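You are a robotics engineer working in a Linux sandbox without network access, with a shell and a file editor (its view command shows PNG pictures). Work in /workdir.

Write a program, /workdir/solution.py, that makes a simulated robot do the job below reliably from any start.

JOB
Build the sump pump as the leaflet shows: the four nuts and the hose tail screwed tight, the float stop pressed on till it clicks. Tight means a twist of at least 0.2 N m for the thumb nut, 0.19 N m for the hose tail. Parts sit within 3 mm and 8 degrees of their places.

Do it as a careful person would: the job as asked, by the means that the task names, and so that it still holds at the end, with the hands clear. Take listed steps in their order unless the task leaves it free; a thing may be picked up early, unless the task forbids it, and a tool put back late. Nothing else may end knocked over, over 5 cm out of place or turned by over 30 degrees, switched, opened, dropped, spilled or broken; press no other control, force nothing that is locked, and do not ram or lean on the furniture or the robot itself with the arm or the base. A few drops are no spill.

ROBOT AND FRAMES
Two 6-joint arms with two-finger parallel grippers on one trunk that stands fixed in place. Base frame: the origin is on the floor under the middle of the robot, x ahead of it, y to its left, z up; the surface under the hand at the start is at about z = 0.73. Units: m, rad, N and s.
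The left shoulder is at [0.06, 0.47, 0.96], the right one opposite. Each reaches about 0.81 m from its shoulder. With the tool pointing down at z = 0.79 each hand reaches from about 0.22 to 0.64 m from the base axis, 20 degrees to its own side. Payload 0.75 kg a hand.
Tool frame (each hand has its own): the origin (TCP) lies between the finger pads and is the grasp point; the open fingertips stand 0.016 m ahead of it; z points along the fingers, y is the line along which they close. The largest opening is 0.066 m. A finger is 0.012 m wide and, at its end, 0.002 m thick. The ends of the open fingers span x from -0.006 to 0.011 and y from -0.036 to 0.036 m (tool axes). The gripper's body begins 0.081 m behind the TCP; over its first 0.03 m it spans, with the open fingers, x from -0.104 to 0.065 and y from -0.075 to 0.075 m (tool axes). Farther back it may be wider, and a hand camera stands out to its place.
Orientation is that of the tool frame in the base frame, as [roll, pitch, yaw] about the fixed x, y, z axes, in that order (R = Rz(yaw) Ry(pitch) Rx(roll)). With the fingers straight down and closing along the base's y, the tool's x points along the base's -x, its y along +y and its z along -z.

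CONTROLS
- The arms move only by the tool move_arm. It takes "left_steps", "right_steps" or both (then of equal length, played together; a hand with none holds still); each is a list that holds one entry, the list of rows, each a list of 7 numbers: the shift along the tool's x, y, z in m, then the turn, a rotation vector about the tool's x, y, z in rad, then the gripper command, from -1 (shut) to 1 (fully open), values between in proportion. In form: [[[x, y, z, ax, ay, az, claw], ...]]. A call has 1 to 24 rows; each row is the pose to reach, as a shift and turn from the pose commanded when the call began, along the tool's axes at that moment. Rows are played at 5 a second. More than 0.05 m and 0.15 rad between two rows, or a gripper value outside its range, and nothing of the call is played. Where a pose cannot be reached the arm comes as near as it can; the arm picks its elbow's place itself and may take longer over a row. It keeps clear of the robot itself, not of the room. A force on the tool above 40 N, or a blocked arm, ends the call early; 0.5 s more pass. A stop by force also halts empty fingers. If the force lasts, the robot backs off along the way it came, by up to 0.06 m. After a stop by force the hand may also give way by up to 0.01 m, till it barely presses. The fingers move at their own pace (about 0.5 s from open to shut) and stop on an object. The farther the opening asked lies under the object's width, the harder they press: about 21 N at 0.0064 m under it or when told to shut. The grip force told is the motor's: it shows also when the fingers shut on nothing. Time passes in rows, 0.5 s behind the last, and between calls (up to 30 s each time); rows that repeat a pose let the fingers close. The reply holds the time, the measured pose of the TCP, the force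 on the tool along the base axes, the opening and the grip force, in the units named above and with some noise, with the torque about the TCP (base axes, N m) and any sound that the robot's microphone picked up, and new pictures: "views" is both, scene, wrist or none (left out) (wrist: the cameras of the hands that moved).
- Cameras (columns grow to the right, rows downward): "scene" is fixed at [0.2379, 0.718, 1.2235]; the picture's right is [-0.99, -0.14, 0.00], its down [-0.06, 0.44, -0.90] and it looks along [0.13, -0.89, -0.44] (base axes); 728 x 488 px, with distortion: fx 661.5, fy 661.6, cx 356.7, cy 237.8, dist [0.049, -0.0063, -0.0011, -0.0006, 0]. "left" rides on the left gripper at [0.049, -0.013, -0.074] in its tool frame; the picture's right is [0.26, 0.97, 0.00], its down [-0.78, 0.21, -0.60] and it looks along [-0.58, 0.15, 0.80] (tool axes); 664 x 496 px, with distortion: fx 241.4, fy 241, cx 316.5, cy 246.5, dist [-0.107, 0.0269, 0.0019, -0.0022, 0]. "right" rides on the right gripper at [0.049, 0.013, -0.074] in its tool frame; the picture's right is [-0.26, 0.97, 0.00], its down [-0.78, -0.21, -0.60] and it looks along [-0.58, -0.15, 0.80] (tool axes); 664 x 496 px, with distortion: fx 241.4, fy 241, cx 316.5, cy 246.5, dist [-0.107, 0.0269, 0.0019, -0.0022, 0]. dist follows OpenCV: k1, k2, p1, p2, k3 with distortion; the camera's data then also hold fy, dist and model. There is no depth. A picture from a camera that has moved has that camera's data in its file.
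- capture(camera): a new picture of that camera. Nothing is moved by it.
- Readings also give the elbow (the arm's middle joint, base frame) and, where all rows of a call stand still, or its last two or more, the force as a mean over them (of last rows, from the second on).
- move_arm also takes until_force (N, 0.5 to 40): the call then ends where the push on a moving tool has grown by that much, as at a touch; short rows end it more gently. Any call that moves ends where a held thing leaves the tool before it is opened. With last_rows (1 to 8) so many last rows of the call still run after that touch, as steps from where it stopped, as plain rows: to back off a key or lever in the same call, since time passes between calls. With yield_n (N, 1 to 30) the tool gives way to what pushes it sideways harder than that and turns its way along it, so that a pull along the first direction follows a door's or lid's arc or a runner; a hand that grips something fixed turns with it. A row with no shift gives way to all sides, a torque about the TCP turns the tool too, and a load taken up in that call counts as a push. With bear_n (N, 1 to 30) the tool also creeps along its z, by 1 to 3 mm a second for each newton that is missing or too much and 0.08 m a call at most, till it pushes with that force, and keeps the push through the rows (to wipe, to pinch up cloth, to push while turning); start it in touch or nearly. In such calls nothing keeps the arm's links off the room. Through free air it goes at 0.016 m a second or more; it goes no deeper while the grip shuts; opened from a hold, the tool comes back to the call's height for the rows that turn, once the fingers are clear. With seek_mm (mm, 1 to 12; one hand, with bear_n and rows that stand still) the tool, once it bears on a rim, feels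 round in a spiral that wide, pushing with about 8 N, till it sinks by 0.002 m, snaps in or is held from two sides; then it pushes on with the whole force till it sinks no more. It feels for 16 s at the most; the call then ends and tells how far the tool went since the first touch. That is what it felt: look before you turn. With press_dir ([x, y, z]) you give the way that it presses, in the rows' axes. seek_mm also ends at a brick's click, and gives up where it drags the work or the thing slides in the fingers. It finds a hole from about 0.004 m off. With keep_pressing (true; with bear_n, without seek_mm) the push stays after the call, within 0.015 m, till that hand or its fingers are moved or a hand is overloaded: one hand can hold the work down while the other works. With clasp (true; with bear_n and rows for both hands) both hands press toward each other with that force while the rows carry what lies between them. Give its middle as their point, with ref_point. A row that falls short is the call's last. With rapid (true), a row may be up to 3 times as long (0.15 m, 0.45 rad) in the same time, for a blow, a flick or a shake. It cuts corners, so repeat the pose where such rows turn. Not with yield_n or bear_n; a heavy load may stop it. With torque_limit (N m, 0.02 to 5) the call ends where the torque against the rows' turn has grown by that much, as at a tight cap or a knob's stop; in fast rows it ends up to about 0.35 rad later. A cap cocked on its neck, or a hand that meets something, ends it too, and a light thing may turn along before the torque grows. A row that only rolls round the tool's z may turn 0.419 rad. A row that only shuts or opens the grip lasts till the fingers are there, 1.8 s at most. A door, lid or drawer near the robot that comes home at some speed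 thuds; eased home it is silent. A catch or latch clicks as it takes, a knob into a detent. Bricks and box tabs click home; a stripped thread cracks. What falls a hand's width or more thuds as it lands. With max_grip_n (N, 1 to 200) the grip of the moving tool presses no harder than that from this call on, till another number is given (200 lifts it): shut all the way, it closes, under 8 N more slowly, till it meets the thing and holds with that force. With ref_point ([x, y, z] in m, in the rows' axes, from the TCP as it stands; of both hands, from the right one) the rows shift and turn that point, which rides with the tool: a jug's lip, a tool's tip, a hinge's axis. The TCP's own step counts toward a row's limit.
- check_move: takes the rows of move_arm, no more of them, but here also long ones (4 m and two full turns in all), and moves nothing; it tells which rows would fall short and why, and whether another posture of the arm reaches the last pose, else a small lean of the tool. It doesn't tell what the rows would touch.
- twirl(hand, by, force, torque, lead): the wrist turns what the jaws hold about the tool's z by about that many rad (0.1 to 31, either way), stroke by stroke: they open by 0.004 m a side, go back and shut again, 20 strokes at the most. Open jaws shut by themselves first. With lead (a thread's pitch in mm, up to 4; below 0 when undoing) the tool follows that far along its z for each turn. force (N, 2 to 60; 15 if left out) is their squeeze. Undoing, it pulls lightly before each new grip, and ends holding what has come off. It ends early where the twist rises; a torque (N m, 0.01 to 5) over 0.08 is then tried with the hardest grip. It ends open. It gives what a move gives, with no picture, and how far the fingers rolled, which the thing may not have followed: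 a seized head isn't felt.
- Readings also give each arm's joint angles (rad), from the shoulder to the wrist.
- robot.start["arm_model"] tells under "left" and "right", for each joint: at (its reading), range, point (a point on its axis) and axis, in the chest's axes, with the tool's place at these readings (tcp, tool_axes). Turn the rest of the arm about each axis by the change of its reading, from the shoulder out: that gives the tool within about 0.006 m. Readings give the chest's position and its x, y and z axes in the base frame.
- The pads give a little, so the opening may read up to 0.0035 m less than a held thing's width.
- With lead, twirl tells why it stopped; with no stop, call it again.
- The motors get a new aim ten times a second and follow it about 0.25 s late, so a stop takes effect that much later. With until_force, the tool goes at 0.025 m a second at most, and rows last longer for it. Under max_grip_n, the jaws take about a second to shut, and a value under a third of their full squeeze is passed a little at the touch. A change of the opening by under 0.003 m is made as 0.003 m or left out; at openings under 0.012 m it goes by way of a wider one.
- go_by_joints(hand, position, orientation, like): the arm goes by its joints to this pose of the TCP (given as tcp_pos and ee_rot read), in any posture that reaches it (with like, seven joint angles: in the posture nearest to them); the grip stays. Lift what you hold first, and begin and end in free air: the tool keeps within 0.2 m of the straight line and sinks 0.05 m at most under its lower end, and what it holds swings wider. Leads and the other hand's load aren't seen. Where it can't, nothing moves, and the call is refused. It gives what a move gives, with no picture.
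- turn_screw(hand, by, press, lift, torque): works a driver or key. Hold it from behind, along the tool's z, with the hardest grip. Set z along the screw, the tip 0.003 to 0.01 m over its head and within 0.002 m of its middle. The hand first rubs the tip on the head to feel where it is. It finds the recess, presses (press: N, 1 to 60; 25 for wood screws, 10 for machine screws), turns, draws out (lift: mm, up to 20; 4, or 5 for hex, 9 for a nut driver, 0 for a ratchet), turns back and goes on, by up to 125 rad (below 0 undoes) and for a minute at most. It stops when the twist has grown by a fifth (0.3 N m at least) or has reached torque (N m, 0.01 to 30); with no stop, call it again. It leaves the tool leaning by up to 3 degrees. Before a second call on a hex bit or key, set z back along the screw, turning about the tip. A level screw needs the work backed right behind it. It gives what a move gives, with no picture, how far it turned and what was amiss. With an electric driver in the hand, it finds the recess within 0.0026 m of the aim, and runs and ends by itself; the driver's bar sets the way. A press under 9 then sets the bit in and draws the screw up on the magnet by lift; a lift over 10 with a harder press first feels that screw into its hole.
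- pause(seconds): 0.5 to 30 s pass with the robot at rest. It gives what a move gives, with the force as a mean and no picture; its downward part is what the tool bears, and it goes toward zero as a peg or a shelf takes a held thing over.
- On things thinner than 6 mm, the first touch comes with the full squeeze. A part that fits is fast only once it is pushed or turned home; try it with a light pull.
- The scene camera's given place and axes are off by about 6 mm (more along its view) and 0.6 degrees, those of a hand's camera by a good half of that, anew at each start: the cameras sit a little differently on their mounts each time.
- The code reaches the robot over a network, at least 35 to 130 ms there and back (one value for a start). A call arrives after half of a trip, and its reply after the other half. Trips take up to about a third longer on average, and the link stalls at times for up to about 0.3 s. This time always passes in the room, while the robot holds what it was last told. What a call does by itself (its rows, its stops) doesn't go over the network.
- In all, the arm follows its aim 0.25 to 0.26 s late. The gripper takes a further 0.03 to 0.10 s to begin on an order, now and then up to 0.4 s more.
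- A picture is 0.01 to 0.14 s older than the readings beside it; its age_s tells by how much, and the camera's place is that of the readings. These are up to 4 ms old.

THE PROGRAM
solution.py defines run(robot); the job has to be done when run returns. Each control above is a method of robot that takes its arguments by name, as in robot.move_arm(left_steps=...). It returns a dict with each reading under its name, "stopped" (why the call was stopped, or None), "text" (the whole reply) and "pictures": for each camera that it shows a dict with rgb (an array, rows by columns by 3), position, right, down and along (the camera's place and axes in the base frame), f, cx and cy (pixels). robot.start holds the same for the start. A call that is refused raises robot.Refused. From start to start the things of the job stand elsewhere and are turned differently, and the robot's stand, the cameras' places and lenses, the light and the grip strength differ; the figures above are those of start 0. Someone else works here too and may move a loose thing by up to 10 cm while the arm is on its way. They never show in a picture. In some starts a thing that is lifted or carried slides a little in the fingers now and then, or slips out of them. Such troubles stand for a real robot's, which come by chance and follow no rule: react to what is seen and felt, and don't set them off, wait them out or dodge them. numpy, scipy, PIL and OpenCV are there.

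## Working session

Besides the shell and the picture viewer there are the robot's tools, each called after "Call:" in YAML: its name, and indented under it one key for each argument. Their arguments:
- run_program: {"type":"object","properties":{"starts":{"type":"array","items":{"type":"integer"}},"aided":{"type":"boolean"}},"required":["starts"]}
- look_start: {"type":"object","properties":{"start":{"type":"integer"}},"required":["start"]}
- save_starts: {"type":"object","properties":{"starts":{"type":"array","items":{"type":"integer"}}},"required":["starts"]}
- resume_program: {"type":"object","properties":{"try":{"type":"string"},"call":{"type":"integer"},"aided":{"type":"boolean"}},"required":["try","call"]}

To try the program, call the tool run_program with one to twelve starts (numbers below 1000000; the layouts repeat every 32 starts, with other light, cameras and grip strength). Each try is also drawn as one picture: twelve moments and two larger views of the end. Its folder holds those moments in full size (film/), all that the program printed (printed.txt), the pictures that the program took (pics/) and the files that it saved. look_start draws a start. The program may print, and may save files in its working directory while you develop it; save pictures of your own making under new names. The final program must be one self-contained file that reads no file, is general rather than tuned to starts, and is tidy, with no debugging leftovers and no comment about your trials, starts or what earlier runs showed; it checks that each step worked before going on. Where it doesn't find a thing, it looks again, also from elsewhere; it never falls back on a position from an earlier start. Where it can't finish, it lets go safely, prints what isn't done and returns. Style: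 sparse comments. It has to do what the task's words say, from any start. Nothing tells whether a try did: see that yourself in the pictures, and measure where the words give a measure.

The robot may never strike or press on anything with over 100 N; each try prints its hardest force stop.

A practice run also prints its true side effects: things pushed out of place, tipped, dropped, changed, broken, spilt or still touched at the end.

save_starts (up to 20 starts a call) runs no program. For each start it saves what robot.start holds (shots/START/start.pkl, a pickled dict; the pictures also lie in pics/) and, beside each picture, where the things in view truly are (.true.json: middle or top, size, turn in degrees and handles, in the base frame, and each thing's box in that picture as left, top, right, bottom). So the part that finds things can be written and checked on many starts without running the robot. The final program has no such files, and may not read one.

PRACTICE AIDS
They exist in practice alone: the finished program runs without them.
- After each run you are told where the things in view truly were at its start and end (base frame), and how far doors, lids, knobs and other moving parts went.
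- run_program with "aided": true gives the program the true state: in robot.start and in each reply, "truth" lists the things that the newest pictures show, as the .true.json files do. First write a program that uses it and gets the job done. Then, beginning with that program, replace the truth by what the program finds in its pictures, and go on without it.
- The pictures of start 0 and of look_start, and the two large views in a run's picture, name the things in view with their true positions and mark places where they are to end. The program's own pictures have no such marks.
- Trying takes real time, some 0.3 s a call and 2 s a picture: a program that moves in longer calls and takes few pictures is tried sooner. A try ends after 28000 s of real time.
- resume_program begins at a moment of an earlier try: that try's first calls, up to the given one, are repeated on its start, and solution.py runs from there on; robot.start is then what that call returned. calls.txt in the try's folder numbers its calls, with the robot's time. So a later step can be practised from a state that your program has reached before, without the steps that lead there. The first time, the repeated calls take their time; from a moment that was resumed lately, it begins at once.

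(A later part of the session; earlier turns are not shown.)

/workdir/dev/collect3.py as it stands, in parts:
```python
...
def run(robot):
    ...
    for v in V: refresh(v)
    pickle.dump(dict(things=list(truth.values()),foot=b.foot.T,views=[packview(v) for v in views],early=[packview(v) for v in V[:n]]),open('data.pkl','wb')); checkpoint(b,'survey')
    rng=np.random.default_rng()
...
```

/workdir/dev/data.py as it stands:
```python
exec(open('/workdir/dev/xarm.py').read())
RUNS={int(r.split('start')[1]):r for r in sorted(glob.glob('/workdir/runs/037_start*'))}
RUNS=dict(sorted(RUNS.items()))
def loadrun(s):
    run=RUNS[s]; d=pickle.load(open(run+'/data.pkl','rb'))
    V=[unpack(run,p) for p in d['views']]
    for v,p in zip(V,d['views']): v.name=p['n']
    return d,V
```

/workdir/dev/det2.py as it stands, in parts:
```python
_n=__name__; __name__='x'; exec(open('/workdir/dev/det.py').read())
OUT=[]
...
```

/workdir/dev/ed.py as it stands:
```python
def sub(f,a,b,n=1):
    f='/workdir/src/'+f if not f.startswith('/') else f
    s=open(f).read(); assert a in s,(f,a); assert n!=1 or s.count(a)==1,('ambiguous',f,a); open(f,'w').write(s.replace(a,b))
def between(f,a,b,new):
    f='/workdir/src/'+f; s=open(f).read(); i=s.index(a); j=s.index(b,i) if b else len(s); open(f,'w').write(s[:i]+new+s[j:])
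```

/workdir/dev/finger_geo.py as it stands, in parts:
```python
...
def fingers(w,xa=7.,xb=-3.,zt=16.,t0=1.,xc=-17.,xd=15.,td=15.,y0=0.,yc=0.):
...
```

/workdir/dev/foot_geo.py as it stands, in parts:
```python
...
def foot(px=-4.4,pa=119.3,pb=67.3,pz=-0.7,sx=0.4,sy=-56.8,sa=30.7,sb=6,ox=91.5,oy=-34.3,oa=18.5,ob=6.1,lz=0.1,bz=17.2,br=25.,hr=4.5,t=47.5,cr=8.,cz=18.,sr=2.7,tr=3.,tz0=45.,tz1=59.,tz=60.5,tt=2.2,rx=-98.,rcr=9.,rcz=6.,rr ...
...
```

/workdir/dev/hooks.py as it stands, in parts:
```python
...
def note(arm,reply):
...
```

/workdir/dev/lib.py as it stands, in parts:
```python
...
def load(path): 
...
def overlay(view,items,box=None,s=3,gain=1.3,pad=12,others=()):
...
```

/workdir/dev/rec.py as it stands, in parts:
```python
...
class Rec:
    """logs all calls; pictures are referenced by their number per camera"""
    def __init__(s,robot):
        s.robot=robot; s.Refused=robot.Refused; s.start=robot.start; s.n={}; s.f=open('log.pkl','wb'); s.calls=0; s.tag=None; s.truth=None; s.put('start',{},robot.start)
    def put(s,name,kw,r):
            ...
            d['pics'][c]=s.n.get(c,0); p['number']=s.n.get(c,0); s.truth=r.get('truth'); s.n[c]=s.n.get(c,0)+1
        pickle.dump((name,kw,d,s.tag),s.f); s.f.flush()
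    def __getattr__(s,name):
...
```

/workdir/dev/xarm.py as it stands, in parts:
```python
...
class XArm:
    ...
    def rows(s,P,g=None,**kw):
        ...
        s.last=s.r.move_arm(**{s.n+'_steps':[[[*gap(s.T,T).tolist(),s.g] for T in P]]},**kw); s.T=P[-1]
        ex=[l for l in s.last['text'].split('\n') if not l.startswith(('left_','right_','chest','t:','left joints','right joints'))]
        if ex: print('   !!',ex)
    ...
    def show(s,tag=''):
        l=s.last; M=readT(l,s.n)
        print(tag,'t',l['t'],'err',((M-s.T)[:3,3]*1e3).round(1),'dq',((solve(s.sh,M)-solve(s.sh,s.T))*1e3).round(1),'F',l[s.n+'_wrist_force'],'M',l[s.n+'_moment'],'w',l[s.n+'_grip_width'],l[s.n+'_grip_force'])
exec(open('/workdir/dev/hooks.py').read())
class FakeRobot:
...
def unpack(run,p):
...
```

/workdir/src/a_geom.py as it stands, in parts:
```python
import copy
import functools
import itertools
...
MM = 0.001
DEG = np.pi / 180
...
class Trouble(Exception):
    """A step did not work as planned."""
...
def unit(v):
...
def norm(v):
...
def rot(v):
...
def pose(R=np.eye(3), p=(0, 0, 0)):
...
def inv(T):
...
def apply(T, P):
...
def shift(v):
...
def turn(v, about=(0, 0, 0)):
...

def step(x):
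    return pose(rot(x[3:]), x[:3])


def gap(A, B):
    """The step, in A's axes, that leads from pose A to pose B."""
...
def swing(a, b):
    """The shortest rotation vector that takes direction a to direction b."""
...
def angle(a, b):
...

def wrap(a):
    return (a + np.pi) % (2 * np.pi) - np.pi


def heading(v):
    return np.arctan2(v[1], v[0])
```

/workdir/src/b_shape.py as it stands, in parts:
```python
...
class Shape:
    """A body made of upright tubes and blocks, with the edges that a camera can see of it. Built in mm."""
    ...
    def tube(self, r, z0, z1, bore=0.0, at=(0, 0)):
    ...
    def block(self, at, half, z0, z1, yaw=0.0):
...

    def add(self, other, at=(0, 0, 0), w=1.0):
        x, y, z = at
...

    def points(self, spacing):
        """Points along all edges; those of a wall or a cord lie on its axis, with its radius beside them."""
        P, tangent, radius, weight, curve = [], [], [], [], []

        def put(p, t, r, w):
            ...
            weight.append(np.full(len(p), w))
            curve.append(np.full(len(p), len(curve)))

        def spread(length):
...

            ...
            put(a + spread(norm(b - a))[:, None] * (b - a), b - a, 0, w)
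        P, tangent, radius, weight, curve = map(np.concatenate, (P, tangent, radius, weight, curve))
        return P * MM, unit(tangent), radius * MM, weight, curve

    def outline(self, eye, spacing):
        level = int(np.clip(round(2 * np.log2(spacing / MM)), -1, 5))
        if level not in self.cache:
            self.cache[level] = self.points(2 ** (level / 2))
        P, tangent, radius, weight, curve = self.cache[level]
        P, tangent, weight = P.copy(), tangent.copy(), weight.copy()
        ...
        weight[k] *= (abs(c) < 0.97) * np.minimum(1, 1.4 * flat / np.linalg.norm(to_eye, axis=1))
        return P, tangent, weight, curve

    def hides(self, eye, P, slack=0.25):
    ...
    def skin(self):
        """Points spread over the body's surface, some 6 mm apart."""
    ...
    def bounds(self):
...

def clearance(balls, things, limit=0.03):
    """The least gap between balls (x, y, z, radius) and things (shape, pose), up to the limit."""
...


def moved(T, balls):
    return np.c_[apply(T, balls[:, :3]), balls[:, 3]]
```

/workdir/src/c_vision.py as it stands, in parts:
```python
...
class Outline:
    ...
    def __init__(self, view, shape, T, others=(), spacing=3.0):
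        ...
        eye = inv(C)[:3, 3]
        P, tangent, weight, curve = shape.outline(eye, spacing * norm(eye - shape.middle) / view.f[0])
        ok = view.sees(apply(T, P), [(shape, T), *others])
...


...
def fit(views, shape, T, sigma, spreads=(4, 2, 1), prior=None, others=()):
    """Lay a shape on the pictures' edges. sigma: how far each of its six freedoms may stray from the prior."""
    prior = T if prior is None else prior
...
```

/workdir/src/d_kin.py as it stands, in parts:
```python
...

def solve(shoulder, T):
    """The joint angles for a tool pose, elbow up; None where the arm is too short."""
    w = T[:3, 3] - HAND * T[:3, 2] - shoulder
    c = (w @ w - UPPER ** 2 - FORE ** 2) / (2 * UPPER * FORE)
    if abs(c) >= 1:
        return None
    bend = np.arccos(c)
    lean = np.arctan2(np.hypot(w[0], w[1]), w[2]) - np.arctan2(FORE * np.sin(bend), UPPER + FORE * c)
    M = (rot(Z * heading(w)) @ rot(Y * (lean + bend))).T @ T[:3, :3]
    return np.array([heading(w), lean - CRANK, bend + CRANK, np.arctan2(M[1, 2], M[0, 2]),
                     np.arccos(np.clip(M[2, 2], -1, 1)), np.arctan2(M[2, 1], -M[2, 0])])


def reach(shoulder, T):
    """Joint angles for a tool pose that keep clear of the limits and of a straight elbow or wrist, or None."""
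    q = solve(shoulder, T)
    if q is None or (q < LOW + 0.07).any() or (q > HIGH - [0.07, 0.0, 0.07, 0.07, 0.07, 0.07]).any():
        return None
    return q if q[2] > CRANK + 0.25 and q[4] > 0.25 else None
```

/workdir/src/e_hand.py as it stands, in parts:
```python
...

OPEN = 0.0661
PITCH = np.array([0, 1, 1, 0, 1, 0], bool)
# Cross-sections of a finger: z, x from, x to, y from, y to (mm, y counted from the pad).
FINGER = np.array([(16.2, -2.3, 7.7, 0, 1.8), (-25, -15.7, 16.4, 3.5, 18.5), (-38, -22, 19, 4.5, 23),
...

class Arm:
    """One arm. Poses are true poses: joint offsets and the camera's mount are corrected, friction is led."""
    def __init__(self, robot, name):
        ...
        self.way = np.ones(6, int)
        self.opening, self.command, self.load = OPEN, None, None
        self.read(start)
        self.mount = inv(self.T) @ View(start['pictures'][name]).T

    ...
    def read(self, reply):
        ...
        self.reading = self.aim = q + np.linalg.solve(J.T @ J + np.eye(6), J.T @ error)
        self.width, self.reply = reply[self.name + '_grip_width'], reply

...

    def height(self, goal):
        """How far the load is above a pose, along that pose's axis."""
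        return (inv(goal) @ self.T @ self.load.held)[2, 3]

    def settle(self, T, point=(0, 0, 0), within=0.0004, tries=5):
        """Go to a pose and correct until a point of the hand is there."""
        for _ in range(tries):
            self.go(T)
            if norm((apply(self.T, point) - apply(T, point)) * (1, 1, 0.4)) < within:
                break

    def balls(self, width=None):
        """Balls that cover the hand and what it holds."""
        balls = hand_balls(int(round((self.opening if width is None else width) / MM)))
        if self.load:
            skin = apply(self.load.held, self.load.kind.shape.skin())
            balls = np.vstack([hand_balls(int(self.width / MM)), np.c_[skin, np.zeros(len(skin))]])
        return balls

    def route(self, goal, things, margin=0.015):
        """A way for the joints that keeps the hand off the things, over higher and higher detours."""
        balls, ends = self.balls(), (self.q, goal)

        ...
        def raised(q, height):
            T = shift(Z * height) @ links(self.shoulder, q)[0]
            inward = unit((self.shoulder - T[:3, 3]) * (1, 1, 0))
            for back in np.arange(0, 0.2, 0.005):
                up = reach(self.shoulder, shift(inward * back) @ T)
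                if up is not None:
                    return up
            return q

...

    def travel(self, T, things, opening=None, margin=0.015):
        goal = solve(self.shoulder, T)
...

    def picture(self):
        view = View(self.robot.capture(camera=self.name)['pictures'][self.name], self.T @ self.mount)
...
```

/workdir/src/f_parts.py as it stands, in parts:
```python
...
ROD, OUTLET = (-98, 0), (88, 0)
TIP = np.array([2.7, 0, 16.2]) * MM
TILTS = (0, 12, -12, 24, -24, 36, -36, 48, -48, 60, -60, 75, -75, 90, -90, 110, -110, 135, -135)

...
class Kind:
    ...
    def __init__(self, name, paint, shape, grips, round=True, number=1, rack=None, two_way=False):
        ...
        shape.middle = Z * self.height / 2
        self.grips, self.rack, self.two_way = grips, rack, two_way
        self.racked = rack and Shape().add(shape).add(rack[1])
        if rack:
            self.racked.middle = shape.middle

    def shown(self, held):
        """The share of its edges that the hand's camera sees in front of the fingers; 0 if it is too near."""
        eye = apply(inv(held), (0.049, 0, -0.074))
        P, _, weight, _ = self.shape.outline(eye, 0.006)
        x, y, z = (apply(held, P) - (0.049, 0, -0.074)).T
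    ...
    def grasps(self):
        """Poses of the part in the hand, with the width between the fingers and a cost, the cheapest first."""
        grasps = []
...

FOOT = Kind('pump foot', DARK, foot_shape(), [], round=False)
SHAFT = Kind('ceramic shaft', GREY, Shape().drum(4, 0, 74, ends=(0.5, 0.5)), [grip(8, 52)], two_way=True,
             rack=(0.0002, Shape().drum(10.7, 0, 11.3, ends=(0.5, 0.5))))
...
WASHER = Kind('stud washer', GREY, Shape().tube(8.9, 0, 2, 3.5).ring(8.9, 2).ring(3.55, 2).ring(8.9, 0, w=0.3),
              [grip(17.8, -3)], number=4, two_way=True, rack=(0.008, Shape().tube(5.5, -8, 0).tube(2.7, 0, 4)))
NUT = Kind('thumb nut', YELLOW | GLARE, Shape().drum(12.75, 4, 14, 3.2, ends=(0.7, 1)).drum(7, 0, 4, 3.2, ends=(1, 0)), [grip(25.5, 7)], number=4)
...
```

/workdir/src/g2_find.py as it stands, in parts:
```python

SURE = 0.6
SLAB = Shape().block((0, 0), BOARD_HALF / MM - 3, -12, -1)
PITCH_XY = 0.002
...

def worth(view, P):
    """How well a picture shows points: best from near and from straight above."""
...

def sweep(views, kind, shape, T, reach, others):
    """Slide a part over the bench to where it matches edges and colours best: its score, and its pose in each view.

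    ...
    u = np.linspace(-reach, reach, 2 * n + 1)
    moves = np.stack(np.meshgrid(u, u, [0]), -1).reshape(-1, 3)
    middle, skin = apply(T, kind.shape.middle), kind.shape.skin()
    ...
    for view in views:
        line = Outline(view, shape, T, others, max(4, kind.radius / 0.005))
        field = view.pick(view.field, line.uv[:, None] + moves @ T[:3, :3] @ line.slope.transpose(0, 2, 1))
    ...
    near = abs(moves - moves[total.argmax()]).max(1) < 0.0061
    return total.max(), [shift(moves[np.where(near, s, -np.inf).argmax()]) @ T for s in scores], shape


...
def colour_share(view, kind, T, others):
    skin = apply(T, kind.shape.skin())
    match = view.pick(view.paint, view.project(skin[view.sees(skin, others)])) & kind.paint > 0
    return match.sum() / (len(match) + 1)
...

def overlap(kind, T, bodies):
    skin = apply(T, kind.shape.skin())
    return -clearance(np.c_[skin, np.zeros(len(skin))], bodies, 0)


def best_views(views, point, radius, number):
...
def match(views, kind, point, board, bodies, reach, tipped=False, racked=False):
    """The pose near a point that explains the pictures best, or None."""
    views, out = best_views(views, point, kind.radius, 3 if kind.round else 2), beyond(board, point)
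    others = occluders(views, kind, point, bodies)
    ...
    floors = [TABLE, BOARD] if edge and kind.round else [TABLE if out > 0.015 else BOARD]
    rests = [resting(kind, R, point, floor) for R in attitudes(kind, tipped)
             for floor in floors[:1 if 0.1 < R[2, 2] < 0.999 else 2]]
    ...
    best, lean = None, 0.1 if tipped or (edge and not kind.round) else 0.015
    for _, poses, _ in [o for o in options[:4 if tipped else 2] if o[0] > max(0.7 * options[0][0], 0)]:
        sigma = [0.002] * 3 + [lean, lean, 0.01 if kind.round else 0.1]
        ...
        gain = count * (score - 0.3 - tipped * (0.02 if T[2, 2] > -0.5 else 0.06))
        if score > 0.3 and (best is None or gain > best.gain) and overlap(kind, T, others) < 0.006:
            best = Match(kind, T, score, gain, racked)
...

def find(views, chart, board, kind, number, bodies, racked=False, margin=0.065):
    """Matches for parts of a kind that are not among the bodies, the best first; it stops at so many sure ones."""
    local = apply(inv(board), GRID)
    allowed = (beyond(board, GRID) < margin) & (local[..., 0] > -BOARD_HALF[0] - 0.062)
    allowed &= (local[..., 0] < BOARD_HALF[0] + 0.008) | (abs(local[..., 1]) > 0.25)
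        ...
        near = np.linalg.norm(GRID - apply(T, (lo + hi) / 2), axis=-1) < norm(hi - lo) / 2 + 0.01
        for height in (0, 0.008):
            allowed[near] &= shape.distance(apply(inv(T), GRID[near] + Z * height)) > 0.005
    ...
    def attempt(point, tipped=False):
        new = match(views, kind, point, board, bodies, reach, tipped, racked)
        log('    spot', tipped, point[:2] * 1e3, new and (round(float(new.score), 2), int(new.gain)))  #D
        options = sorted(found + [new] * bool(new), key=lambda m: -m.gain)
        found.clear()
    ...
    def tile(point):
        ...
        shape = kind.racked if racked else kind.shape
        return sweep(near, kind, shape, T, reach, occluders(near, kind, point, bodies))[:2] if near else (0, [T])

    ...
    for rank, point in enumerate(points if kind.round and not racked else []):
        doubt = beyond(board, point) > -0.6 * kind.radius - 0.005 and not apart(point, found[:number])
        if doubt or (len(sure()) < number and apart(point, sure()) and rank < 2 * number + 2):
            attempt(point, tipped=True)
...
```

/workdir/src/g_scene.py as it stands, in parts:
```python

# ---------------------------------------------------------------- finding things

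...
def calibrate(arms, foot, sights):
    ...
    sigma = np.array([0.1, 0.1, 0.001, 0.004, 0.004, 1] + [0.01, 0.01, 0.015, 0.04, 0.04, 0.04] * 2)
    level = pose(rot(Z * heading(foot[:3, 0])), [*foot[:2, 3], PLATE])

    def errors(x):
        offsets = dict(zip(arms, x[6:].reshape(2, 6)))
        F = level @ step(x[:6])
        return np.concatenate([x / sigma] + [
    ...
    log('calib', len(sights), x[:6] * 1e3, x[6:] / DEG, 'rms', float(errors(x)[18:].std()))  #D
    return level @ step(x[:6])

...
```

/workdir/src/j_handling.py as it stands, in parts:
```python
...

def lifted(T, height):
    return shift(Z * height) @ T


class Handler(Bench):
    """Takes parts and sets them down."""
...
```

```bash
cd /workdir; mkdir -p old; cp -r src old/src_a; cat > /tmp/e1.py <<'E'
import sys; sys.path.insert(0,'/workdir/dev')
from ed import *
# geometry
sub('a_geom.py','import copy\n','import collections\nimport copy\n')
sub('a_geom.py','''def step(x):''','''def lifted(T, height):
    return shift(Z * height) @ T


def step(x):''')
sub('a_geom.py','''def wrap(a):
    return (a + np.pi) % (2 * np.pi) - np.pi


def heading(v):
    return np.arctan2(v[1], v[0])''','''def heading(v):
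    return np.arctan2(v[1], v[0])


def level(T, z):
    return pose(rot(Z * heading(T[:3, 0])), [*T[:2, 3], z])


def doubt(sigma, T=np.eye(4)):
    """The covariance of a pose T whose six freedoms stray by sigma in the frame that it is given in."""
    R = T[:3, :3].T
    A = np.block([[R, R @ np.cross(T[:3, 3], np.eye(3))], [0 * R, R]]) * sigma
    return A @ A.T''')
# shapes
between('b_shape.py','    def add(self, other','    def points(self','')
sub('b_shape.py','P, tangent, radius, weight, curve = [], [], [], [], []','P, tangent, radius, weight = [], [], [], []')
sub('b_shape.py','            curve.append(np.full(len(p), len(curve)))\n','')
sub('b_shape.py','''        P, tangent, radius, weight, curve = map(np.concatenate, (P, tangent, radius, weight, curve))
        return P * MM, unit(tangent), radius * MM, weight, curve''','''        P, tangent, radius, weight = map(np.concatenate, (P, tangent, radius, weight))
        return P * MM, unit(tangent), radius * MM, weight''')
sub('b_shape.py','''        level = int(np.clip(round(2 * np.log2(spacing / MM)), -1, 5))
        if level not in self.cache:
            self.cache[level] = self.points(2 ** (level / 2))
        P, tangent, radius, weight, curve = self.cache[level]''','''        grade = int(np.clip(round(2 * np.log2(spacing / MM)), -1, 5))
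        if grade not in self.cache:
            self.cache[grade] = self.points(2 ** (grade / 2))
        P, tangent, radius, weight = self.cache[grade]''')
sub('b_shape.py','        return P, tangent, weight, curve\n','        return P, tangent, weight\n')
sub('b_shape.py','''def clearance(balls''','''class Group:
    """Shapes that move as one, each with its pose in the group."""

    def __init__(self, members):
        self.members, self.middle = members, members[0][0].middle

    def outline(self, eye, spacing):
        lines = [(T, *shape.outline(apply(inv(T), eye), spacing)) for shape, T in self.members
                 if shape.rings]
        return [np.concatenate(a) for a in zip(*[(apply(T, P), t @ T[:3, :3].T, w) for T, P, t, w in lines])]

    def hides(self, eye, P):
        return np.any([shape.hides(apply(inv(T), eye), apply(inv(T), P)) for shape, T in self.members], 0)


def clearance(balls''')
sub('b_shape.py','''def moved(T, balls):
    return np.c_[apply(T, balls[:, :3]), balls[:, 3]]''','''def moved(T, balls):
    return np.c_[apply(T, balls[:, :3]), balls[:, 3]]


def skin_balls(shape, T):
    return np.c_[apply(T, shape.skin()), np.zeros(len(shape.skin()))]''')
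sub('c_vision.py','P, tangent, weight, curve = shape.outline','P, tangent, weight = shape.outline')
sub('c_vision.py','''    """Lay a shape on the pictures' edges. sigma: how far each of its six freedoms may stray from the prior."""''','''    """Lay a shape on the pictures' edges. sigma (six values or a covariance): how far it may stray from the prior."""''')
# kinematics
between('d_kin.py','LOW = ','DOWN = ','''LOW = np.array([-2.98, -1.74, CRANK + 0.27, -2.98, 0.25, -2.98])
HIGH = np.array([2.98, 1.2217, 3.03, 2.98, 2.12, 2.98])
SPARE = np.array([0.05, 0.02, 0.13, 0.1, 0.05, 0.1])
''')
between('d_kin.py','def solve(',None,'''def solve(shoulder, T):
    """The joint angles for tool poses, elbow up; NaN where the arm is too short."""
    x, y, z = np.moveaxis(T[..., :3, 3] - HAND * T[..., :3, 2] - shoulder, -1, 0)
    c = (x * x + y * y + z * z - UPPER ** 2 - FORE ** 2) / (2 * UPPER * FORE)
    yaw, bend = np.arctan2(y, x), np.arccos(np.where(abs(c) < 1, c, np.nan))
    lean = np.arctan2(np.hypot(x, y), z) - np.arctan2(FORE * np.sin(bend), UPPER + FORE * c)
    cy, sy, cp, sp = np.cos(yaw), np.sin(yaw), np.cos(lean + bend), np.sin(lean + bend)
    forearm = np.stack([cy * cp, sy * cp, -sp, -sy, cy, 0 * c, cy * sp, sy * sp, cp], -1)
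    M = forearm.reshape(*np.shape(c), 3, 3) @ T[..., :3, :3]
    return np.stack([yaw, lean - CRANK, bend + CRANK, np.arctan2(M[..., 1, 2], M[..., 0, 2]),
                     np.arccos(np.clip(M[..., 2, 2], -1, 1)), np.arctan2(M[..., 2, 1], -M[..., 2, 0])], -1)


def strain(shoulder, T, spare=0):
    """How awkward tool poses are; infinite near a joint's limit, a straight elbow or a straight wrist."""
    q = solve(shoulder, T)
    inside = ((q > LOW + spare * SPARE) & (q < HIGH - spare * SPARE)).all(-1)
    _, _, elbow, twist, wrist, roll = np.moveaxis(abs(q), -1, 0)
    cost = 2 * np.maximum(0, 0.8 - elbow) + 0.15 * twist + np.maximum(0, 0.5 - wrist)
    return np.where(inside, cost + 0.05 * roll + 0.4 * np.maximum(0, roll - 2.2), np.inf)
''')
# arm
between('e_hand.py','        self.opening, self.command, self.load','        self.mount = inv','''        self.opening, self.load, self.heard, self.wood = OPEN, None, '', None
        self.read(start)
        self.command, self.synced = self.T, False
''')
between('e_hand.py','        self.width, self.reply = ','    def height(self','''        self.width, self.moment = reply[self.name + '_grip_width'], np.array(reply[self.name + '_moment'])
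        self.heard += str(reply.get('heard', ''))
        self.reply = reply  #D

    def sync(self):
        """Make the commanded pose known by naming it outright."""
        T = links(self.shoulder, np.clip(self.reading - self.lag.mean(0), LOW, HIGH - 0.01))[0]
        self.read(self.robot.go_by_joints(hand=self.name, position=T[:3, 3].tolist(),
                                          orientation=Rotation.from_matrix(T[:3, :3]).as_euler('xyz').tolist()))
        self.command, self.synced = T, True

    def send(self, poses, openings, **options):
        rows = [[*gap(self.command, T).tolist(), float(2 * w / OPEN - 1)] for T, w in zip(poses, openings)]
        reply = self.robot.move_arm(**{self.name + '_steps': [rows]}, **options)
        self.read(reply)
        self.command, self.opening = poses[-1], openings[-1]
        note(self, reply)  #D
        if reply['stopped'] or 'out of reach' in reply['text']:
            self.command, self.synced = links(self.shoulder, self.reading)[0], False
            raise Trouble(f"the {self.name} arm: {reply['stopped'] or 'out of reach'}")

    def play(self, path, opening=None, touching=False, **options):
        """Move through joint angles, with one opening or one for each. In free air the friction is learnt anew."""
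        if np.isnan(path).any():
            raise Trouble(f'the {self.name} arm cannot reach a pose')
        aim, poses, openings, moving = self.aim, [self.command], [], np.zeros(6, bool)
        for q, width in zip(np.asarray(path) - self.offsets,
                            np.broadcast_to(self.opening if opening is None else opening, len(path))):
            far = abs(q - aim) > 0.0012
            self.way, aim, moving = np.where(far, q > aim, self.way), np.where(far, q, aim), moving | far
            order = q - np.where(moving | touching & PITCH, self.lag[self.way, range(6)], self.lag.mean(0))
            order[1:3] = min(order[1], HIGH[1] - 0.003), max(order[2], CRANK + 0.15)
            last, x = poses[-1], gap(poses[-1], links(self.shoulder, order)[0])
            n = int(max(norm(x[:3]) / 0.048, norm(x[3:]) / 0.145) / (3 if options.get('rapid') else 1)) + 1
            poses += [last @ step(x * k / n) for k in range(1, n + 1)]
            openings += [min(width, OPEN)] * n
        for k in range(0, len(openings), 24):
            self.send(poses[k + 1:k + 25], openings[k:k + 24], **options)
        if touching:
            self.aim = np.where(moving | PITCH, aim, self.aim)
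        elif self.synced:
            error = np.clip(self.reading - q, -0.02, 0.02) * moving
            self.lag[self.way, range(6)] += 0.35 * error
            self.lag[1 - self.way, range(6)] += 0.15 * error

    def clasp(self, opening, **options):
        """Move only the fingers."""
        aim = self.aim
        self.send([self.command] * 2, [min(opening, OPEN)] * 2, **options)
        self.aim = aim

    def line(self, T, pace):
        start = self.T
        x = gap(start, T)
        n = int(max(norm(x[:3]) / pace, norm(x[3:]) / (4 * pace))) + 1
        return solve(self.shoulder, np.array([start @ step(x * k / n) for k in range(1, n + 1)]))

    def go(self, T, pace=0.02, **options):
        self.play(self.line(T, pace), **options)

    def rise(self, height, pace=0.007):
        """Go straight up, as far as the arm reaches."""
        path = self.line(lifted(self.T, height), pace)
        path = path[np.cumprod(path[:, 2] > CRANK + 0.16) > 0]
        if len(path):
            self.play(path)

''')
between('e_hand.py','    def height(self','    def route(self','''    def height(self, goal):
        """How far the load is above a pose."""
        return (self.T @ self.load.held - goal)[:3, 3] @ upward(goal)

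    def over(self, goal, height):
        """The tool's pose that holds the load so far above a pose."""
        return shift(upward(goal) * height) @ goal @ inv(self.load.held)

    def settle(self, T, point=TIP, within=0.0005, tries=3, pace=0.006):
        """Go to a pose and correct until a point of the hand is there."""
        for _ in range(tries):
            self.go(T, pace)
            if norm((apply(self.T, point) - apply(T, point)) * (1, 1, 0.4)) < within:
                break

    def balls(self):
        """Balls that cover the hand and what it holds."""
        if self.load:
            return np.vstack([hand_balls(int(self.width / MM)), skin_balls(self.load.kind.shape, self.load.held)])
        return hand_balls(round(self.opening / MM))

''')
sub('e_hand.py','''                up = reach(self.shoulder, shift(inward * back) @ T)
                if up is not None:
                    return up
''','''                if strain(self.shoulder, shift(inward * back) @ T) < np.inf:
                    return solve(self.shoulder, shift(inward * back) @ T)
''')
sub('e_hand.py','T = shift(Z * height) @ links(self.shoulder, q)[0]','T = lifted(links(self.shoulder, q)[0], height)')
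between('e_hand.py','    def travel(self','    def picture(self','''    def travel(self, T, things, opening=None):
        goal = solve(self.shoulder, T)
        if np.isnan(goal).any():
            raise Trouble(f'the {self.name} arm cannot reach a pose')
        if not self.synced:
            self.sync()
        self.opening = max(self.opening, opening or 0)
        path = self.route(goal, things)
        n = len(path)
        self.play([path[k] for k in range(n) if k < 1 or k >= n - 2 or (n - k) % 2 == 0] + path[-1:], opening)

    def viewpoint(self, point, things, distance, along=-Z, spins=range(0, 360, 20)):
        """The handiest tool pose that shows a point above the fingers from about this direction, or None."""
        ray = self.mount[:3, :3] @ unit([0, -0.5, 1])
        out = unit((point - self.shoulder) * (1, 1, 0))
        q0, options = self.q, []
        for lean, spin in itertools.product((0, 0.15, 0.3, 0.5, 0.75, 1.1), spins):
            v = unit(along + lean * out)
            R = rot(v * spin * DEG) @ rot(swing(-Z, v)) @ rot(Z * heading(out)) @ DOWN @ rot(swing(ray, Z))
            T = pose(R, point - v * distance - R @ self.mount[:3, 3])
            if strain(self.shoulder, T) < np.inf:
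                q = solve(self.shoulder, T)
                options.append((5 * lean + 0.3 * abs(q - q0).max() + 0.3 * abs(q[3]), T))
        for _, T in sorted(options, key=lambda o: o[0]):
            if clearance(moved(T, self.balls()), things) > 0.015:
                return T

''')
sub('e_hand.py','OPEN = 0.0661\n','OPEN = 0.0661\nTIP = np.array([2.7, 0, 16.2]) * MM\n')
sub('e_hand.py','''class Arm:''','''def upward(T):
    return T[:3, 2] if T[2, 2] > 0.9 else Z


class Arm:''')
# parts
sub('f_parts.py','TIP = np.array([2.7, 0, 16.2]) * MM\n','')
between('f_parts.py','        self.racked = rack and','    def shown(','')
sub('f_parts.py','        self.grips, self.rack, self.two_way = grips, rack, two_way\n','        self.grips, self.rack, self.two_way = grips, rack, two_way\n        self.racked = rack and Group([(shape, np.eye(4)), (rack[1], np.eye(4))])\n\n')
sub('f_parts.py','P, _, weight, _ = self','P, _, weight = self')
between('f_parts.py','        """Poses of the part in the hand','FOOT = Kind','''        """Poses of the tool on the part, each with the width between the fingers and a cost."""
        grasps = []
        for (G, width, cost), tilt in itertools.product(self.grips, TILTS if self.round else TILTS[:9]):
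            deeper = np.interp(abs(tilt), (48, 75), (0, 0.003))
            tool = G @ pose(rot(Y * tilt * DEG) @ DOWN) @ shift(Z * deeper - TIP)
            shown = 1 if self.round else self.shown(inv(tool))
            balls = moved(tool, hand_balls(round(width / MM) + 2))
            if shown > 0.15 and clearance(balls, [(self.shape, np.eye(4))]) > 0:
                grasps.append((tool, width, cost + abs(tilt) / 40 + 2 * max(0, 1 - shown / 0.3)))
        return grasps


class Part:
    """held: its pose in a hand; place: its pose on the foot, once fitted; unsure: it has to be looked at again."""

    def __init__(self, kind, T):
        self.kind, self.T, self.shape = kind, T, kind.shape
        self.arm = self.held = self.place = None
        self.unsure = self.lost = False
        self.score = 0

    @property
    def body(self):
        return self.kind.shape, self.T

    @property
    def middle(self):
        return apply(self.T, self.kind.shape.middle)


''')
sub('f_parts.py',"Kind('ceramic shaft', GREY,","Kind('ceramic shaft', GREY | WOOD | GLARE,")
sub('f_parts.py',"[grip(17.8, -3)], number=4","[grip(17.8, -3), grip(17.8, 0.3, cost=0.5)], number=4")
E
python3 /tmp/e1.py && grep -n "reach(\|wrap(\|\.add(" src/*.py
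```

```text
src/j_handling.py:26:            q, above = reach(arm.shoulder, tool), reach(arm.shoulder, lifted(tool, rise))
```

```bash
cd /workdir; git mv 2>/dev/null; mv src/g2_find.py src/g_find.py; mv src/g_scene.py src/h_foot.py; rm src/h_bench.py; cat > /tmp/e2.py <<'E'
import sys; sys.path.insert(0,'/workdir/dev')
from ed import *
f='g_find.py'
sub(f,'''SURE = 0.6
''','''# ---------------------------------------------------------------- finding parts

SURE = 0.6
''')
sub(f,'''def worth(view''','''def cells(P):
    """Where points lie in the grid."""
    return np.clip((P[:, :2] - GRID[0, 0, :2]) / PITCH_XY + 0.5, 0, np.subtract(GRID.shape[:2], 1)).astype(np.int32)


def worth(view''')
sub(f,'def sweep(views, kind, shape, T, reach, others):','def sweep(views, kind, shape, T, reach, others, plane=(X, Y)):')
sub(f,'Slide a part over the bench to','Slide a part along a plane to')
sub(f,'np.stack(np.meshgrid(u, u, [0]), -1).reshape(-1, 3)','np.stack(np.meshgrid(u, u), -1).reshape(-1, 2) @ plane')
sub(f,'max(4, kind.radius / 0.005))','np.clip(kind.radius / 0.005, 4, 12))')
sub(f,'for s in scores], shape\n','for s in scores]\n')
sub(f,'''    skin = apply(T, kind.shape.skin())
    return -clearance(np.c_[skin, np.zeros(len(skin))], bodies, 0)''','XX')
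sub(f,'''def overlap(kind, T, bodies):
XX


''','')
sub(f,'overlap(kind, T, others) < 0.006','clearance(skin_balls(kind.shape, T), others) > -0.006')
sub(f,'kind.radius, 3 if kind.round else 2), beyond','kind.radius, 3), beyond')
sub(f,'''    rests = [resting(kind, R, point, floor)''','''    if any(shape is FOOT.shape and shape.distance(apply(inv(T), [[*point[:2], PLATE - 0.006]]))[0] < 0
           for shape, T in others) and kind.round:
        floors = [PLATE]
    rests = [resting(kind, R, point, floor)''')
sub(f,'for _, poses, _ in [o for o in options[:4 if tipped else 2] if o[0] > max(0.7 * options[0][0], 0)]:','for _, poses in [o for o in options[:4] if o[0] > max(0.7 * options[0][0], 0)]:')
sub(f,'def find(views, chart, board, kind, number, bodies, racked=False, margin=0.065):','def find(views, chart, board, kind, number, bodies, racked, strayed=False):')
sub(f,'(beyond(board, GRID) < margin) &','(beyond(board, GRID) < (0.15 if strayed else 0.065)) &')
sub(f,'for height in (0, 0.008):','for height in (0.014,) if strayed else (0, 0.008):')
sub(f,'point, bodies))[:2] if near','point, bodies)) if near')
sub(f,"        log('    spot', tipped, point[:2] * 1e3, new and (round(float(new.score), 2), int(new.gain)))  #D\n","")
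sub(f,'doubt = beyond(board, point) >','edgy = beyond(board, point) >')
sub(f,'if doubt or (len','if edgy or (len')
open('/workdir/src/'+f,'a').write('''

def label_proof(view, T, bodies):
    """How much a picture speaks for the motor's blue label lying where this pose has it."""
    a, z = (g.ravel() for g in np.meshgrid(np.linspace(-125, -55, 12) * DEG, np.linspace(0.024, 0.047, 6)))
    normal = np.c_[np.cos(a), np.sin(a), 0 * a]
    P = apply(T, normal * 0.0292 + np.outer(z, Z))
    facing = (unit(view.T[:3, 3] - P) * (normal @ T[:3, :3].T)).sum(1)
    blue = view.pick(view.paint, view.project(P)) & BLUE > 0
    return (view.sees(P, bodies) * np.clip(2 * facing - 0.4, 0, 1)) @ (blue - 0.25)
''')
f='h_foot.py'
sub(f,'finding things','the foot, and what it shows of the arms')
sub(f,'''    level = pose(rot(Z * heading(foot[:3, 0])), [*foot[:2, 3], PLATE])
''','''    foot = level(foot, PLATE)
''')
sub(f,'F = level @ step','F = foot @ step')
sub(f,'return level @ step','return foot @ step')
open('/workdir/src/'+f,'a').write('''

def wood_colour(views, foot):
    """How these pictures show the wood round the foot."""
    a = np.linspace(0, 2 * np.pi, 200)
    way = np.c_[np.cos(a), np.sin(a), 0 * a]
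    way /= abs(way).max(1, keepdims=True)
    P = apply(foot, np.vstack([way * (120 + e, 68 + e, 0) - (5, 0, 12) for e in (15, 25, 35)]) * MM)
    return np.median(np.vstack([chroma(v.colours(v.project(P[v.sees(P, [(FOOT.shape, foot)])]))) for v in views]), 0)
''')
sub('f_parts.py',"Kind('pump foot', DARK","Kind('pump foot', GREY")
E
python3 /tmp/e2.py
cat > src/i_bench.py <<'E'


# ---------------------------------------------------------------- the bench

ROOM = (Shape().block((450, 0), (400, 900), 0, TABLE / MM).block((0, 0), (190, 900), 0, 835)
        .tube(90, 0, 1000, at=(60, 470)).tube(90, 0, 1000, at=(60, -470)), np.eye(4))
PLANK = Shape().block((0, 0), BOARD_HALF / MM + 2, -12, 0)
LEAFLET = Shape().block((100, 0), (100, 250), -50, 320)
COVER = Shape().block((0, 0), (300, 700), -70, 48)
CRUISE = BOARD + 0.064
SEEN = 0.45
PLAINEST_FIRST = CASING, MOTOR, FLOAT, SEAL, VALVE, STOP, NUT, IMPELLER, SCREEN, WASHER, TAIL, BUSH, SHAFT


def sigmas(side, height, lean, spin):
    return np.array([side, side, height, lean, lean, spin])


class Bench:
    """The two arms and what is known about the things in front of them."""

    def __init__(self, robot):
        self.arms = [Arm(robot, 'right'), Arm(robot, 'left')]
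        self.board, self.surveyed = shift((0.46, -0.08, BOARD)), False
        self.foot, self.foot_doubt, self.parts, self.racks, self.pump = None, None, [], [], []

    def bodies(self, *but):
        return [p.body for p in self.parts if not (p.arm or p.lost or p in but)]

    def things(self, *but):
        leaflet = self.board @ pose(rot(Y * 0.4), (BOARD_HALF[0] + 0.015, 0, TABLE - BOARD))
        return [ROOM, (PLANK, self.board), (LEAFLET, leaflet)] + self.racks + self.bodies(*but)

    def obstacles(self):
        """What a travelling hand keeps off: also a layer over the bench in which something may stand unseen."""
        return self.things() + [(COVER, lifted(self.board, 0 if self.surveyed else 0.06))]

    def park(self, arm):
        T = pose(DOWN, arm.shoulder + (0.27, 0, 0.02))
        if norm(arm.T[:3, 3] - T[:3, 3]) > 0.03:
            arm.travel(T, self.obstacles())

    def visit(self, arm, T, opening=None):
        """Bring a hand to a pose, with the other arm out of its way."""
        self.park(self.arms[arm is self.arms[0]])
        arm.travel(T, self.obstacles(), opening)

    def look(self, point, distance, along=-Z, arm=None, **options):
        """A list with a picture of a point from about this direction; empty where the arm cannot get there."""
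        arm = arm or min(self.arms, key=lambda a: norm(point - a.shoulder))
        T = arm.viewpoint(point, self.obstacles(), distance, along, **options)
        if T is None:
            return []
        self.visit(arm, T, None if arm.load else OPEN)
        return [arm.picture()]

    def calibrate(self):
        """Look at the foot from several sides with each arm: that shows the arms' errors, and the board."""
        views, sights = [], []

        def own():
            return [view for view, _, _ in sights if view.arm is arm]

        def sight(view):
            views.append(view)
            refresh(view)
            starts = [self.foot.T] if own() else [T for _, T in foot_guesses(view)]
            best = max((fit([view], FOOT.shape, T, [0.02] * 3 + [0.06] * 3, (8, 6, 4, 2, 1, 1)) for T in starts),
                       key=lambda f: f.score)
            log('foot', arm.name, best.score, best.count)  #D
            if best.score > 0.55 and best.count > 170:
                if self.foot is None:
                    self.foot = Part(FOOT, best.T)
                    self.foot.place, self.parts = np.eye(4), [self.foot]
                sights.append((view, inv(view.T) @ best.T, best.cov))
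                self.foot.T = calibrate(self.arms, self.foot.T, sights)

        for arm in self.arms:
            fingers = False
            for spot in (None, (0.42, -0.08), (0.42, 0.04), (0.42, -0.22), (0.32, -0.08), (0.52, -0.08), (0.42, 0.2)):
                for view in self.look(np.array([*spot, PLATE]), 0.3, arm=arm) if spot else [arm.picture()]:
                    fingers = fingers or arm.find_fingers(view)
                    if fingers:
                        sight(view)
                if own():
                    break
            else:
                raise Trouble(f'the {arm.name} camera does not find the pump foot')
            out = unit((self.foot.middle - arm.shoulder) * (1, 1, 0))
            side = np.cross(Z, out)
            for k, (distance, spin, lean) in enumerate((
                    (0.24, 0, 0.5 * out), (0.24, 90, 0.5 * side), (0.24, 150, 0 * out), (0.24, -90, 0.4 * out),
                    (0.3, 150, 0.5 * out), (0.3, -60, out - 0.5 * side), (0.32, 60, out + 0.5 * side), (0.3, 0, out))):
                if k < 4 or len(own()) < 4:
                    for view in self.look(self.foot.T[:3, 3], distance, lean - Z, arm, spins=spin + np.array([0, -30, 30])):
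                        sight(view)
        for view in views:
            refresh(view)
        for arm in self.arms:
            arm.wood = wood_colour(own(), self.foot.T)
        self.board = Map(views).board()
        self.join(self.foot)

    def survey(self):
        points = [(x, y, 0) for k, y in enumerate((0.42, 0.21, 0, -0.21, -0.42))
                  for x in (-0.15, 0, 0.14)[::1 if k % 2 else -1]]
        return [view for point in apply(self.board, points) for view in self.look(point, 0.25)]

    def identify(self, views):
        """Find all parts in pictures of the whole bench."""
        chart = Map(views)
        self.board, self.surveyed = chart.board(), True
        for kind in PLAINEST_FIRST:
            matches = find(views, chart, self.board, kind, kind.number, self.bodies(), bool(kind.rack))
            for k in range(kind.number):
                part = Part(kind, self.foot.T)
                self.parts.append(part)
                part.lost = k >= len(matches)
                if not part.lost:
                    self.adopt(part, matches[k], views)

    def adopt(self, part, found, views):
        kind, point = part.kind, found.middle
        part.T, part.lost, part.shape = found.T, False, kind.racked if found.racked else kind.shape
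        part.unsure = found.score < SURE - 0.1 * found.racked or found.T[2, 2] < 0.995
        part.unsure |= kind.round and not found.racked and beyond(self.board, point) > -kind.radius
        if found.racked:
            self.racks.append((kind.rack[1], found.T))
        if kind is MOTOR:
            options = [part.T @ pose(rot(Z * k * np.pi / 2)) for k in range(4)]
            proof = np.array([sum(label_proof(view, T, self.bodies(part)) for view in views) for T in options])
            second, first = np.argsort(proof)[2:]
            part.T, part.unsure = options[first], part.unsure or proof[first] - proof[second] < 15
            log('label', proof)  #D
        log('found', kind.name, found.score, point / MM, angle(found.T[:3, 2], Z) / DEG, part.unsure, truly(kind, part.T))  #D

    def inspect(self, part):
        """Look closely at a loose part from several sides; False if it is not there."""
        kind, point = part.kind, part.middle
        if kind is MOTOR:
            views = [v for a in range(4) for v in self.look(point, 0.2, rot(Z * a * np.pi / 2) @ part.T[:3, 1] - Z)]
        else:
            distance = 0.15 + kind.radius / 2 + kind.height / 2
            views = self.look(point, distance) + self.look(point, distance + 0.02, 0.6 * Y * np.sign(point[1]) - Z)
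        ways = [(False, False)] + [(True, False)] * kind.round + [(False, True)] * (part.shape is kind.racked)
        matches = [match(views, kind, point, self.board, self.bodies(part), 0.012 + 0.2 * kind.height, *way)
                   for way in ways if views]
        found = max(filter(None, matches), key=lambda m: m.gain + 5 * m.racked, default=None)
        if found is None or found.score < SEEN:
            log('inspect failed', kind.name, found and found.score)  #D
            return False
        self.adopt(part, found, views)
        part.unsure = False
        return True

    def search(self, part):
        """Find a loose part anew: round about its last place, then all over the bench."""
        kind, point, views = part.kind, part.middle * (1, 1, 0) + Z * BOARD, []
        for stage in ([0 * X], 0.1 * np.array([X, Y, -X, -Y]), None):
            views += self.survey() if stage is None else [v for d in stage for v in self.look(point + d, 0.25)]
            part.lost, chart = True, Map(views)
            matches = [m for racked in {False, part.shape is kind.racked}
                       for m in find(views, chart, self.board, kind, 1, self.bodies(), racked, strayed=True)]
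            for found in sorted(matches, key=lambda m: -m.score)[:2 + (stage is None)]:
                if found.score > (0.35 if stage is None else SEEN):
                    self.adopt(part, found, views)
                    if self.inspect(part):
                        return True
        part.lost, part.T = True, resting(kind, np.eye(3), point, BOARD)
        return False

    def see(self, view, part, T, cov, reach=0.0, others=None, guesses=(), plane=(X, Y)):
        """Fit a part near a pose that is known with this covariance; it is also sought within a reach of it."""
        kind = part.kind
        loads = [(arm.load.kind.shape, arm.T @ arm.load.held) for arm in self.arms if arm.load not in (None, part)]
        others = occluders([view], kind, apply(T, kind.shape.middle), (others or self.bodies(part)) + loads)
        starts = [T, *guesses]
        if reach:
            swept = sorted((sweep([view], kind, part.shape, S, reach, others, plane) for S in starts), key=lambda s: -s[0])
            starts = [T] + [poses[0] for _, poses in swept[:3]]
        spreads = (4, 2.5, 1.5, 1, 1)[kind.radius < 0.04:]
        found = max((fit([view], part.shape, S, cov, spreads, T, others) for S in starts), key=lambda f: f.score)
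        share = colour_share(view, kind, found.T, others)
        found.good = found.score * min(1, 0.5 + share) > SEEN
        shot(view, part, found, others)  #D
        log('  see', kind.name, found.score, int(found.count), 'col', share, gap(T, found.T)[:3] / MM, gap(T, found.T)[3:] / DEG, truly(kind, found.T))  #D
        return found

    def join(self, part):
        """From now on this fitted part helps to locate the pump."""
        self.pump.append(part)
        self.foot.shape = Group([(p.kind.shape, p.place) for p in self.pump])

    def locate(self, view, fresh=False, guesses=()):
        """Bring the pump's pose up to date, as this hand sees it from here; False if the picture is not clear."""
        T = level(self.foot.T, PLATE) if fresh else self.foot.T
        cov = doubt(sigmas(0.005, 0.003, 0.012, 0.03)) if fresh else 3 * self.foot_doubt + doubt([0.0005] * 3 + [0.004] * 3)
        found = self.see(view, self.foot, T, cov, 0.012 * fresh, self.bodies(*self.pump) + [(SLAB, self.board)], guesses)
        if found.score < SEEN or found.count < 90:
            return False
        self.foot_doubt = found.cov
        for part in self.parts:
            if part.place is not None:
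                part.T = found.T @ part.place
        return True

    def find_pump(self, arm):
        """Look for the pump from above, wherever it may have been moved."""
        for offset in (0 * X, 0.1 * Y, -0.1 * Y):
            for view in self.look(self.foot.middle + offset, 0.24, arm=arm):
                last = self.foot.T
                for T in [last] + [T for _, T in foot_guesses(view)]:
                    self.foot.T = fit([view], self.foot.shape, T, sigmas(0.02, 0.005, 0.03, 0.06), (8, 6, 4)).T
                    if self.locate(view, fresh=True):
                        return
                self.foot.T = last
        raise Trouble('the pump was not found')
E
cat > src/j_handling.py <<'E'


# ---------------------------------------------------------------- taking and setting down

SPINS = np.array([pose(rot(Z * a * DEG)) for a in range(0, 360, 15)])
PADS = TIP - Z * 0.005
RELAY_TOLL = 1.5
Stance = collections.namedtuple('Stance', 'cost arm T tool width opening')
Move = collections.namedtuple('Move', 'cost take put direct')


def twins(kind, T, flipped=False):
    """The poses in which a part looks and fits as it does in this one."""
    if not kind.round:
        return T[None]
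    if T[2, 2] < 0.99:
        T = T @ pose(rot(Z * np.arctan2(T[2, 1], T[2, 0])))
    ends = [T] + [T @ turn(Y * np.pi, kind.shape.middle)] * (flipped and kind.two_way and T[2, 2] < 0.7)
    return np.concatenate([end @ SPINS for end in ends])


def headroom(T, kind):
    """How far a part has to be lifted for the journey."""
    return max(0.045, CRUISE - skin_balls(kind.shape, T)[:, 2].min())


class Handler(Bench):
    """Takes parts and sets them down."""

    def __init__(self, robot):
        super().__init__(robot)
        self.failures, self.dice = 0, np.random.default_rng(1)

    def spots(self, part, avoid):
        """Free places on the board: for each the part's equal poses there, and a toll."""
        kind = part.kind
        free = (beyond(self.board, GRID) < 0.012).astype(np.uint8)
        for shape, T in self.bodies(part) + self.racks:
            cv2.fillConvexPoly(free, cv2.convexHull(cells(apply(T, shape.skin()))[:, ::-1].copy()), 0)
        room = cv2.distanceTransform(free, cv2.DIST_L2, 5) * PITCH_XY
        ways = [(S[:3, :3], SPINS[:1], 0) for S in SPINS[::2]]
        if kind.round:
            ways = [(np.eye(3), SPINS[::2], 2 * (kind is SHAFT))]
            if kind is SHAFT or (part.T[2, 2] < 0.7 and kind not in (WASHER, SEAL)):
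                ways += [(S[:3, :3] @ rot(Y * np.pi / 2), SPINS[::12], 1) for S in SPINS[::3]]
        for x, y in itertools.product(np.arange(-0.135, 0.136, 0.03), np.arange(-0.36, 0.361, 0.03)):
            point = apply(self.board, (x, y, 0))
            for R, spins, toll in ways if norm(point - avoid) > 0.06 + kind.radius else []:
                T = resting(kind, R, point, BOARD)
                least = room[tuple(cells(apply(T, kind.shape.skin()[::3])).T)].min()
                if least > 0.012:
                    yield T @ spins, toll + 20 * max(0, 0.035 - least)

    def stance(self, part, grasp, poses, strains, rise, taking, things):
        """The best of these ways for the hand to stand at a part, or None."""
        arm, hold, width, _ = grasp
        best, things = None, things + [(part.kind.shape, None)]
        for k in np.argsort(strains):
            if not strains[k] < (best.cost if best else np.inf):
                break
            tool, things[-1] = poses[k] @ hold, (part.kind.shape, poses[k])
            for extra, toll in ((0.014, 0), (0.008, 0.3)) if taking else ((0.007, 0),):
                opening = min(width + extra, OPEN)
                balls = moved(tool, hand_balls(int(opening / MM)))
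                balls[:, 3] += np.clip(0.08 * (np.linalg.norm(balls[:, :3] - apply(tool, TIP), axis=1) - opening / 2), 0, 0.006)
                room = 0.004
                for height in (0, 0.01, 0.025, (0.025 + rise) / 2, rise):
                    if room > -0.004:
                        room = clearance(balls + (0, 0, height, 0), things if taking else things[:-1], room)
                cost = strains[k] + toll + 250 * (0.004 - room)
                if room > (-0.003 if part.arm else -0.001) and (best is None or cost < best.cost):
                    best = Stance(cost, arm, poses[k], tool, width, opening)
                if room == 0.004:
                    break
        return best

    def plan(self, part, goal, rise, spots=()):
        """The first move on the cheapest way to a goal, straight or by one of the spots; None if there is none.

        Costs begin as what the joints alone allow, and the room for the hand is checked only where it matters.
        """
        kind, things = part.kind, self.things(part)
        grasps = [(arm, *grasp) for arm in self.arms for grasp in kind.grasps]
        grasps += [(part.arm, inv(part.held), part.arm.width, 0)] if part.arm else []
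        stops = [twins(kind, part.T, True), twins(kind, part.T if goal is None else goal)] + [s for s, _ in spots]
        rises = [headroom(part.T, kind), rise] + [CRUISE - BOARD] * len(spots)
        sizes = [len(s) for s in stops]
        poses, ends = np.concatenate(stops), np.cumsum([0] + sizes)
        lifts = np.repeat([shift(Z * h) for h in rises], sizes, 0)
        strains = self.dice.random((len(grasps), len(poses))) * 0.4 * min(self.failures, 3)
        for row, grasp in zip(strains, grasps):
            tools, spare = poses @ grasp[1], not (part.arm and grasp is grasps[-1])
            row += np.maximum(*(strain(grasp[0].shoulder, T, spare) for T in (tools, lifts @ tools)))
            row += np.where(tools[:, 2, 2] < -0.1, 2 * abs(tools[:, 2, 1]), np.inf)
            row[ends[1]:ends[2]] += np.inf if goal is None else self.blindness(tools[ends[1]:ends[2]], rise)
        costs = np.minimum.reduceat(strains, ends[:-1], 1)
        base, known = np.array([[g[3]] for g in grasps]), {}
        if part.arm:
            costs[:, 0], costs[-1, 0], known[len(grasps) - 1, 0] = np.inf, 0, None
        tolls = np.array([np.inf, 0] + [RELAY_TOLL * (1 + part.relays) + toll for _, toll in spots])
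        hope = np.array([12 + 3 * (1 - s[0, 2, 2]) + 5 * norm(s[0, :3, 3] - self.foot.T[:3, 3]) for s in stops])
        while True:
            there, on = base + costs + costs[:, :1], (base + costs + costs[:, 1:2])[:len(grasps) - bool(part.arm)]
            rest = np.minimum(on.min(0), hope) * (np.arange(len(stops)) != 1)
            total = there.min(0) + rest + tolls
            stop = total.argmin()
            if total[stop] == np.inf:
                return None
            first, second = there[:, stop].argmin(), on[:, stop].argmin()
            needed = [(first, 0), (first, stop)] + [(second, 1), (second, stop)] * bool(stop > 1 and rest[stop] < hope[stop])
            g, s = next((key for key in needed if key not in known), (None, None))
            if g is None:
                return Move(total[stop], known[first, 0], known[first, stop], stop == 1)
            known[g, s] = self.stance(part, grasps[g], stops[s], strains[g, ends[s]:ends[s + 1]], rises[s],
                                      s != 1 and not (part.arm and g == len(grasps) - 1), things)
            costs[g, s] = known[g, s].cost if known[g, s] else np.inf

    def blindness(self, tools, rise):
        """A cost for tool poses from which the camera sees little of the pump above the fingers."""
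        P = apply(self.foot.T, FOOT.shape.skin()[::25]) - Z * rise / 2
        x, y, z = np.moveaxis((P - tools[:, None, :3, 3]) @ tools[:, :3, :3] - (0.049, 0, -0.074), -1, 0)
        shown = ((x > -0.5 * z) & (x < 0.15 * z) & (abs(y) < 1.1 * z)).mean(1)
        return 3 * np.maximum(0, 0.3 - shown)

    def bring(self, part, goal, rise, avoid=Z):
        """Get a part into a hand that can put it at the goal, and return the stance there.

        With no goal the part is set down on a free spot.
        """
        for _ in range(10):
            if not part.arm and (part.lost or part.unsure) and (part.lost or not self.inspect(part)):
                if not self.search(part):
                    raise Trouble(f'the {part.kind.name} was not found')
            aim = None if part.unsure else goal
            move = self.plan(part, aim, rise)
            if move is None or move.cost > RELAY_TOLL + 0.6:
                move = self.plan(part, aim, rise, list(self.spots(part, avoid)))
            show(part, move)  #D
            if move is None:
                self.unblock(part, goal is not None)
            elif not part.arm:
                self.take(part, move.take)
            elif move.direct:
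                return move.put
            else:
                self.set_down(part, move.put)
                if goal is None:
                    return None
        raise Trouble(f'the {part.kind.name} could not be brought to its place')

    def unblock(self, part, allowed):
        """Move the nearest loose neighbour out of the way of a part."""
        skin = skin_balls(*part.body)
        gaps = {p: clearance(skin, [p.body], 0.07) for p in self.parts if p.place is None and not p.lost and p is not part}
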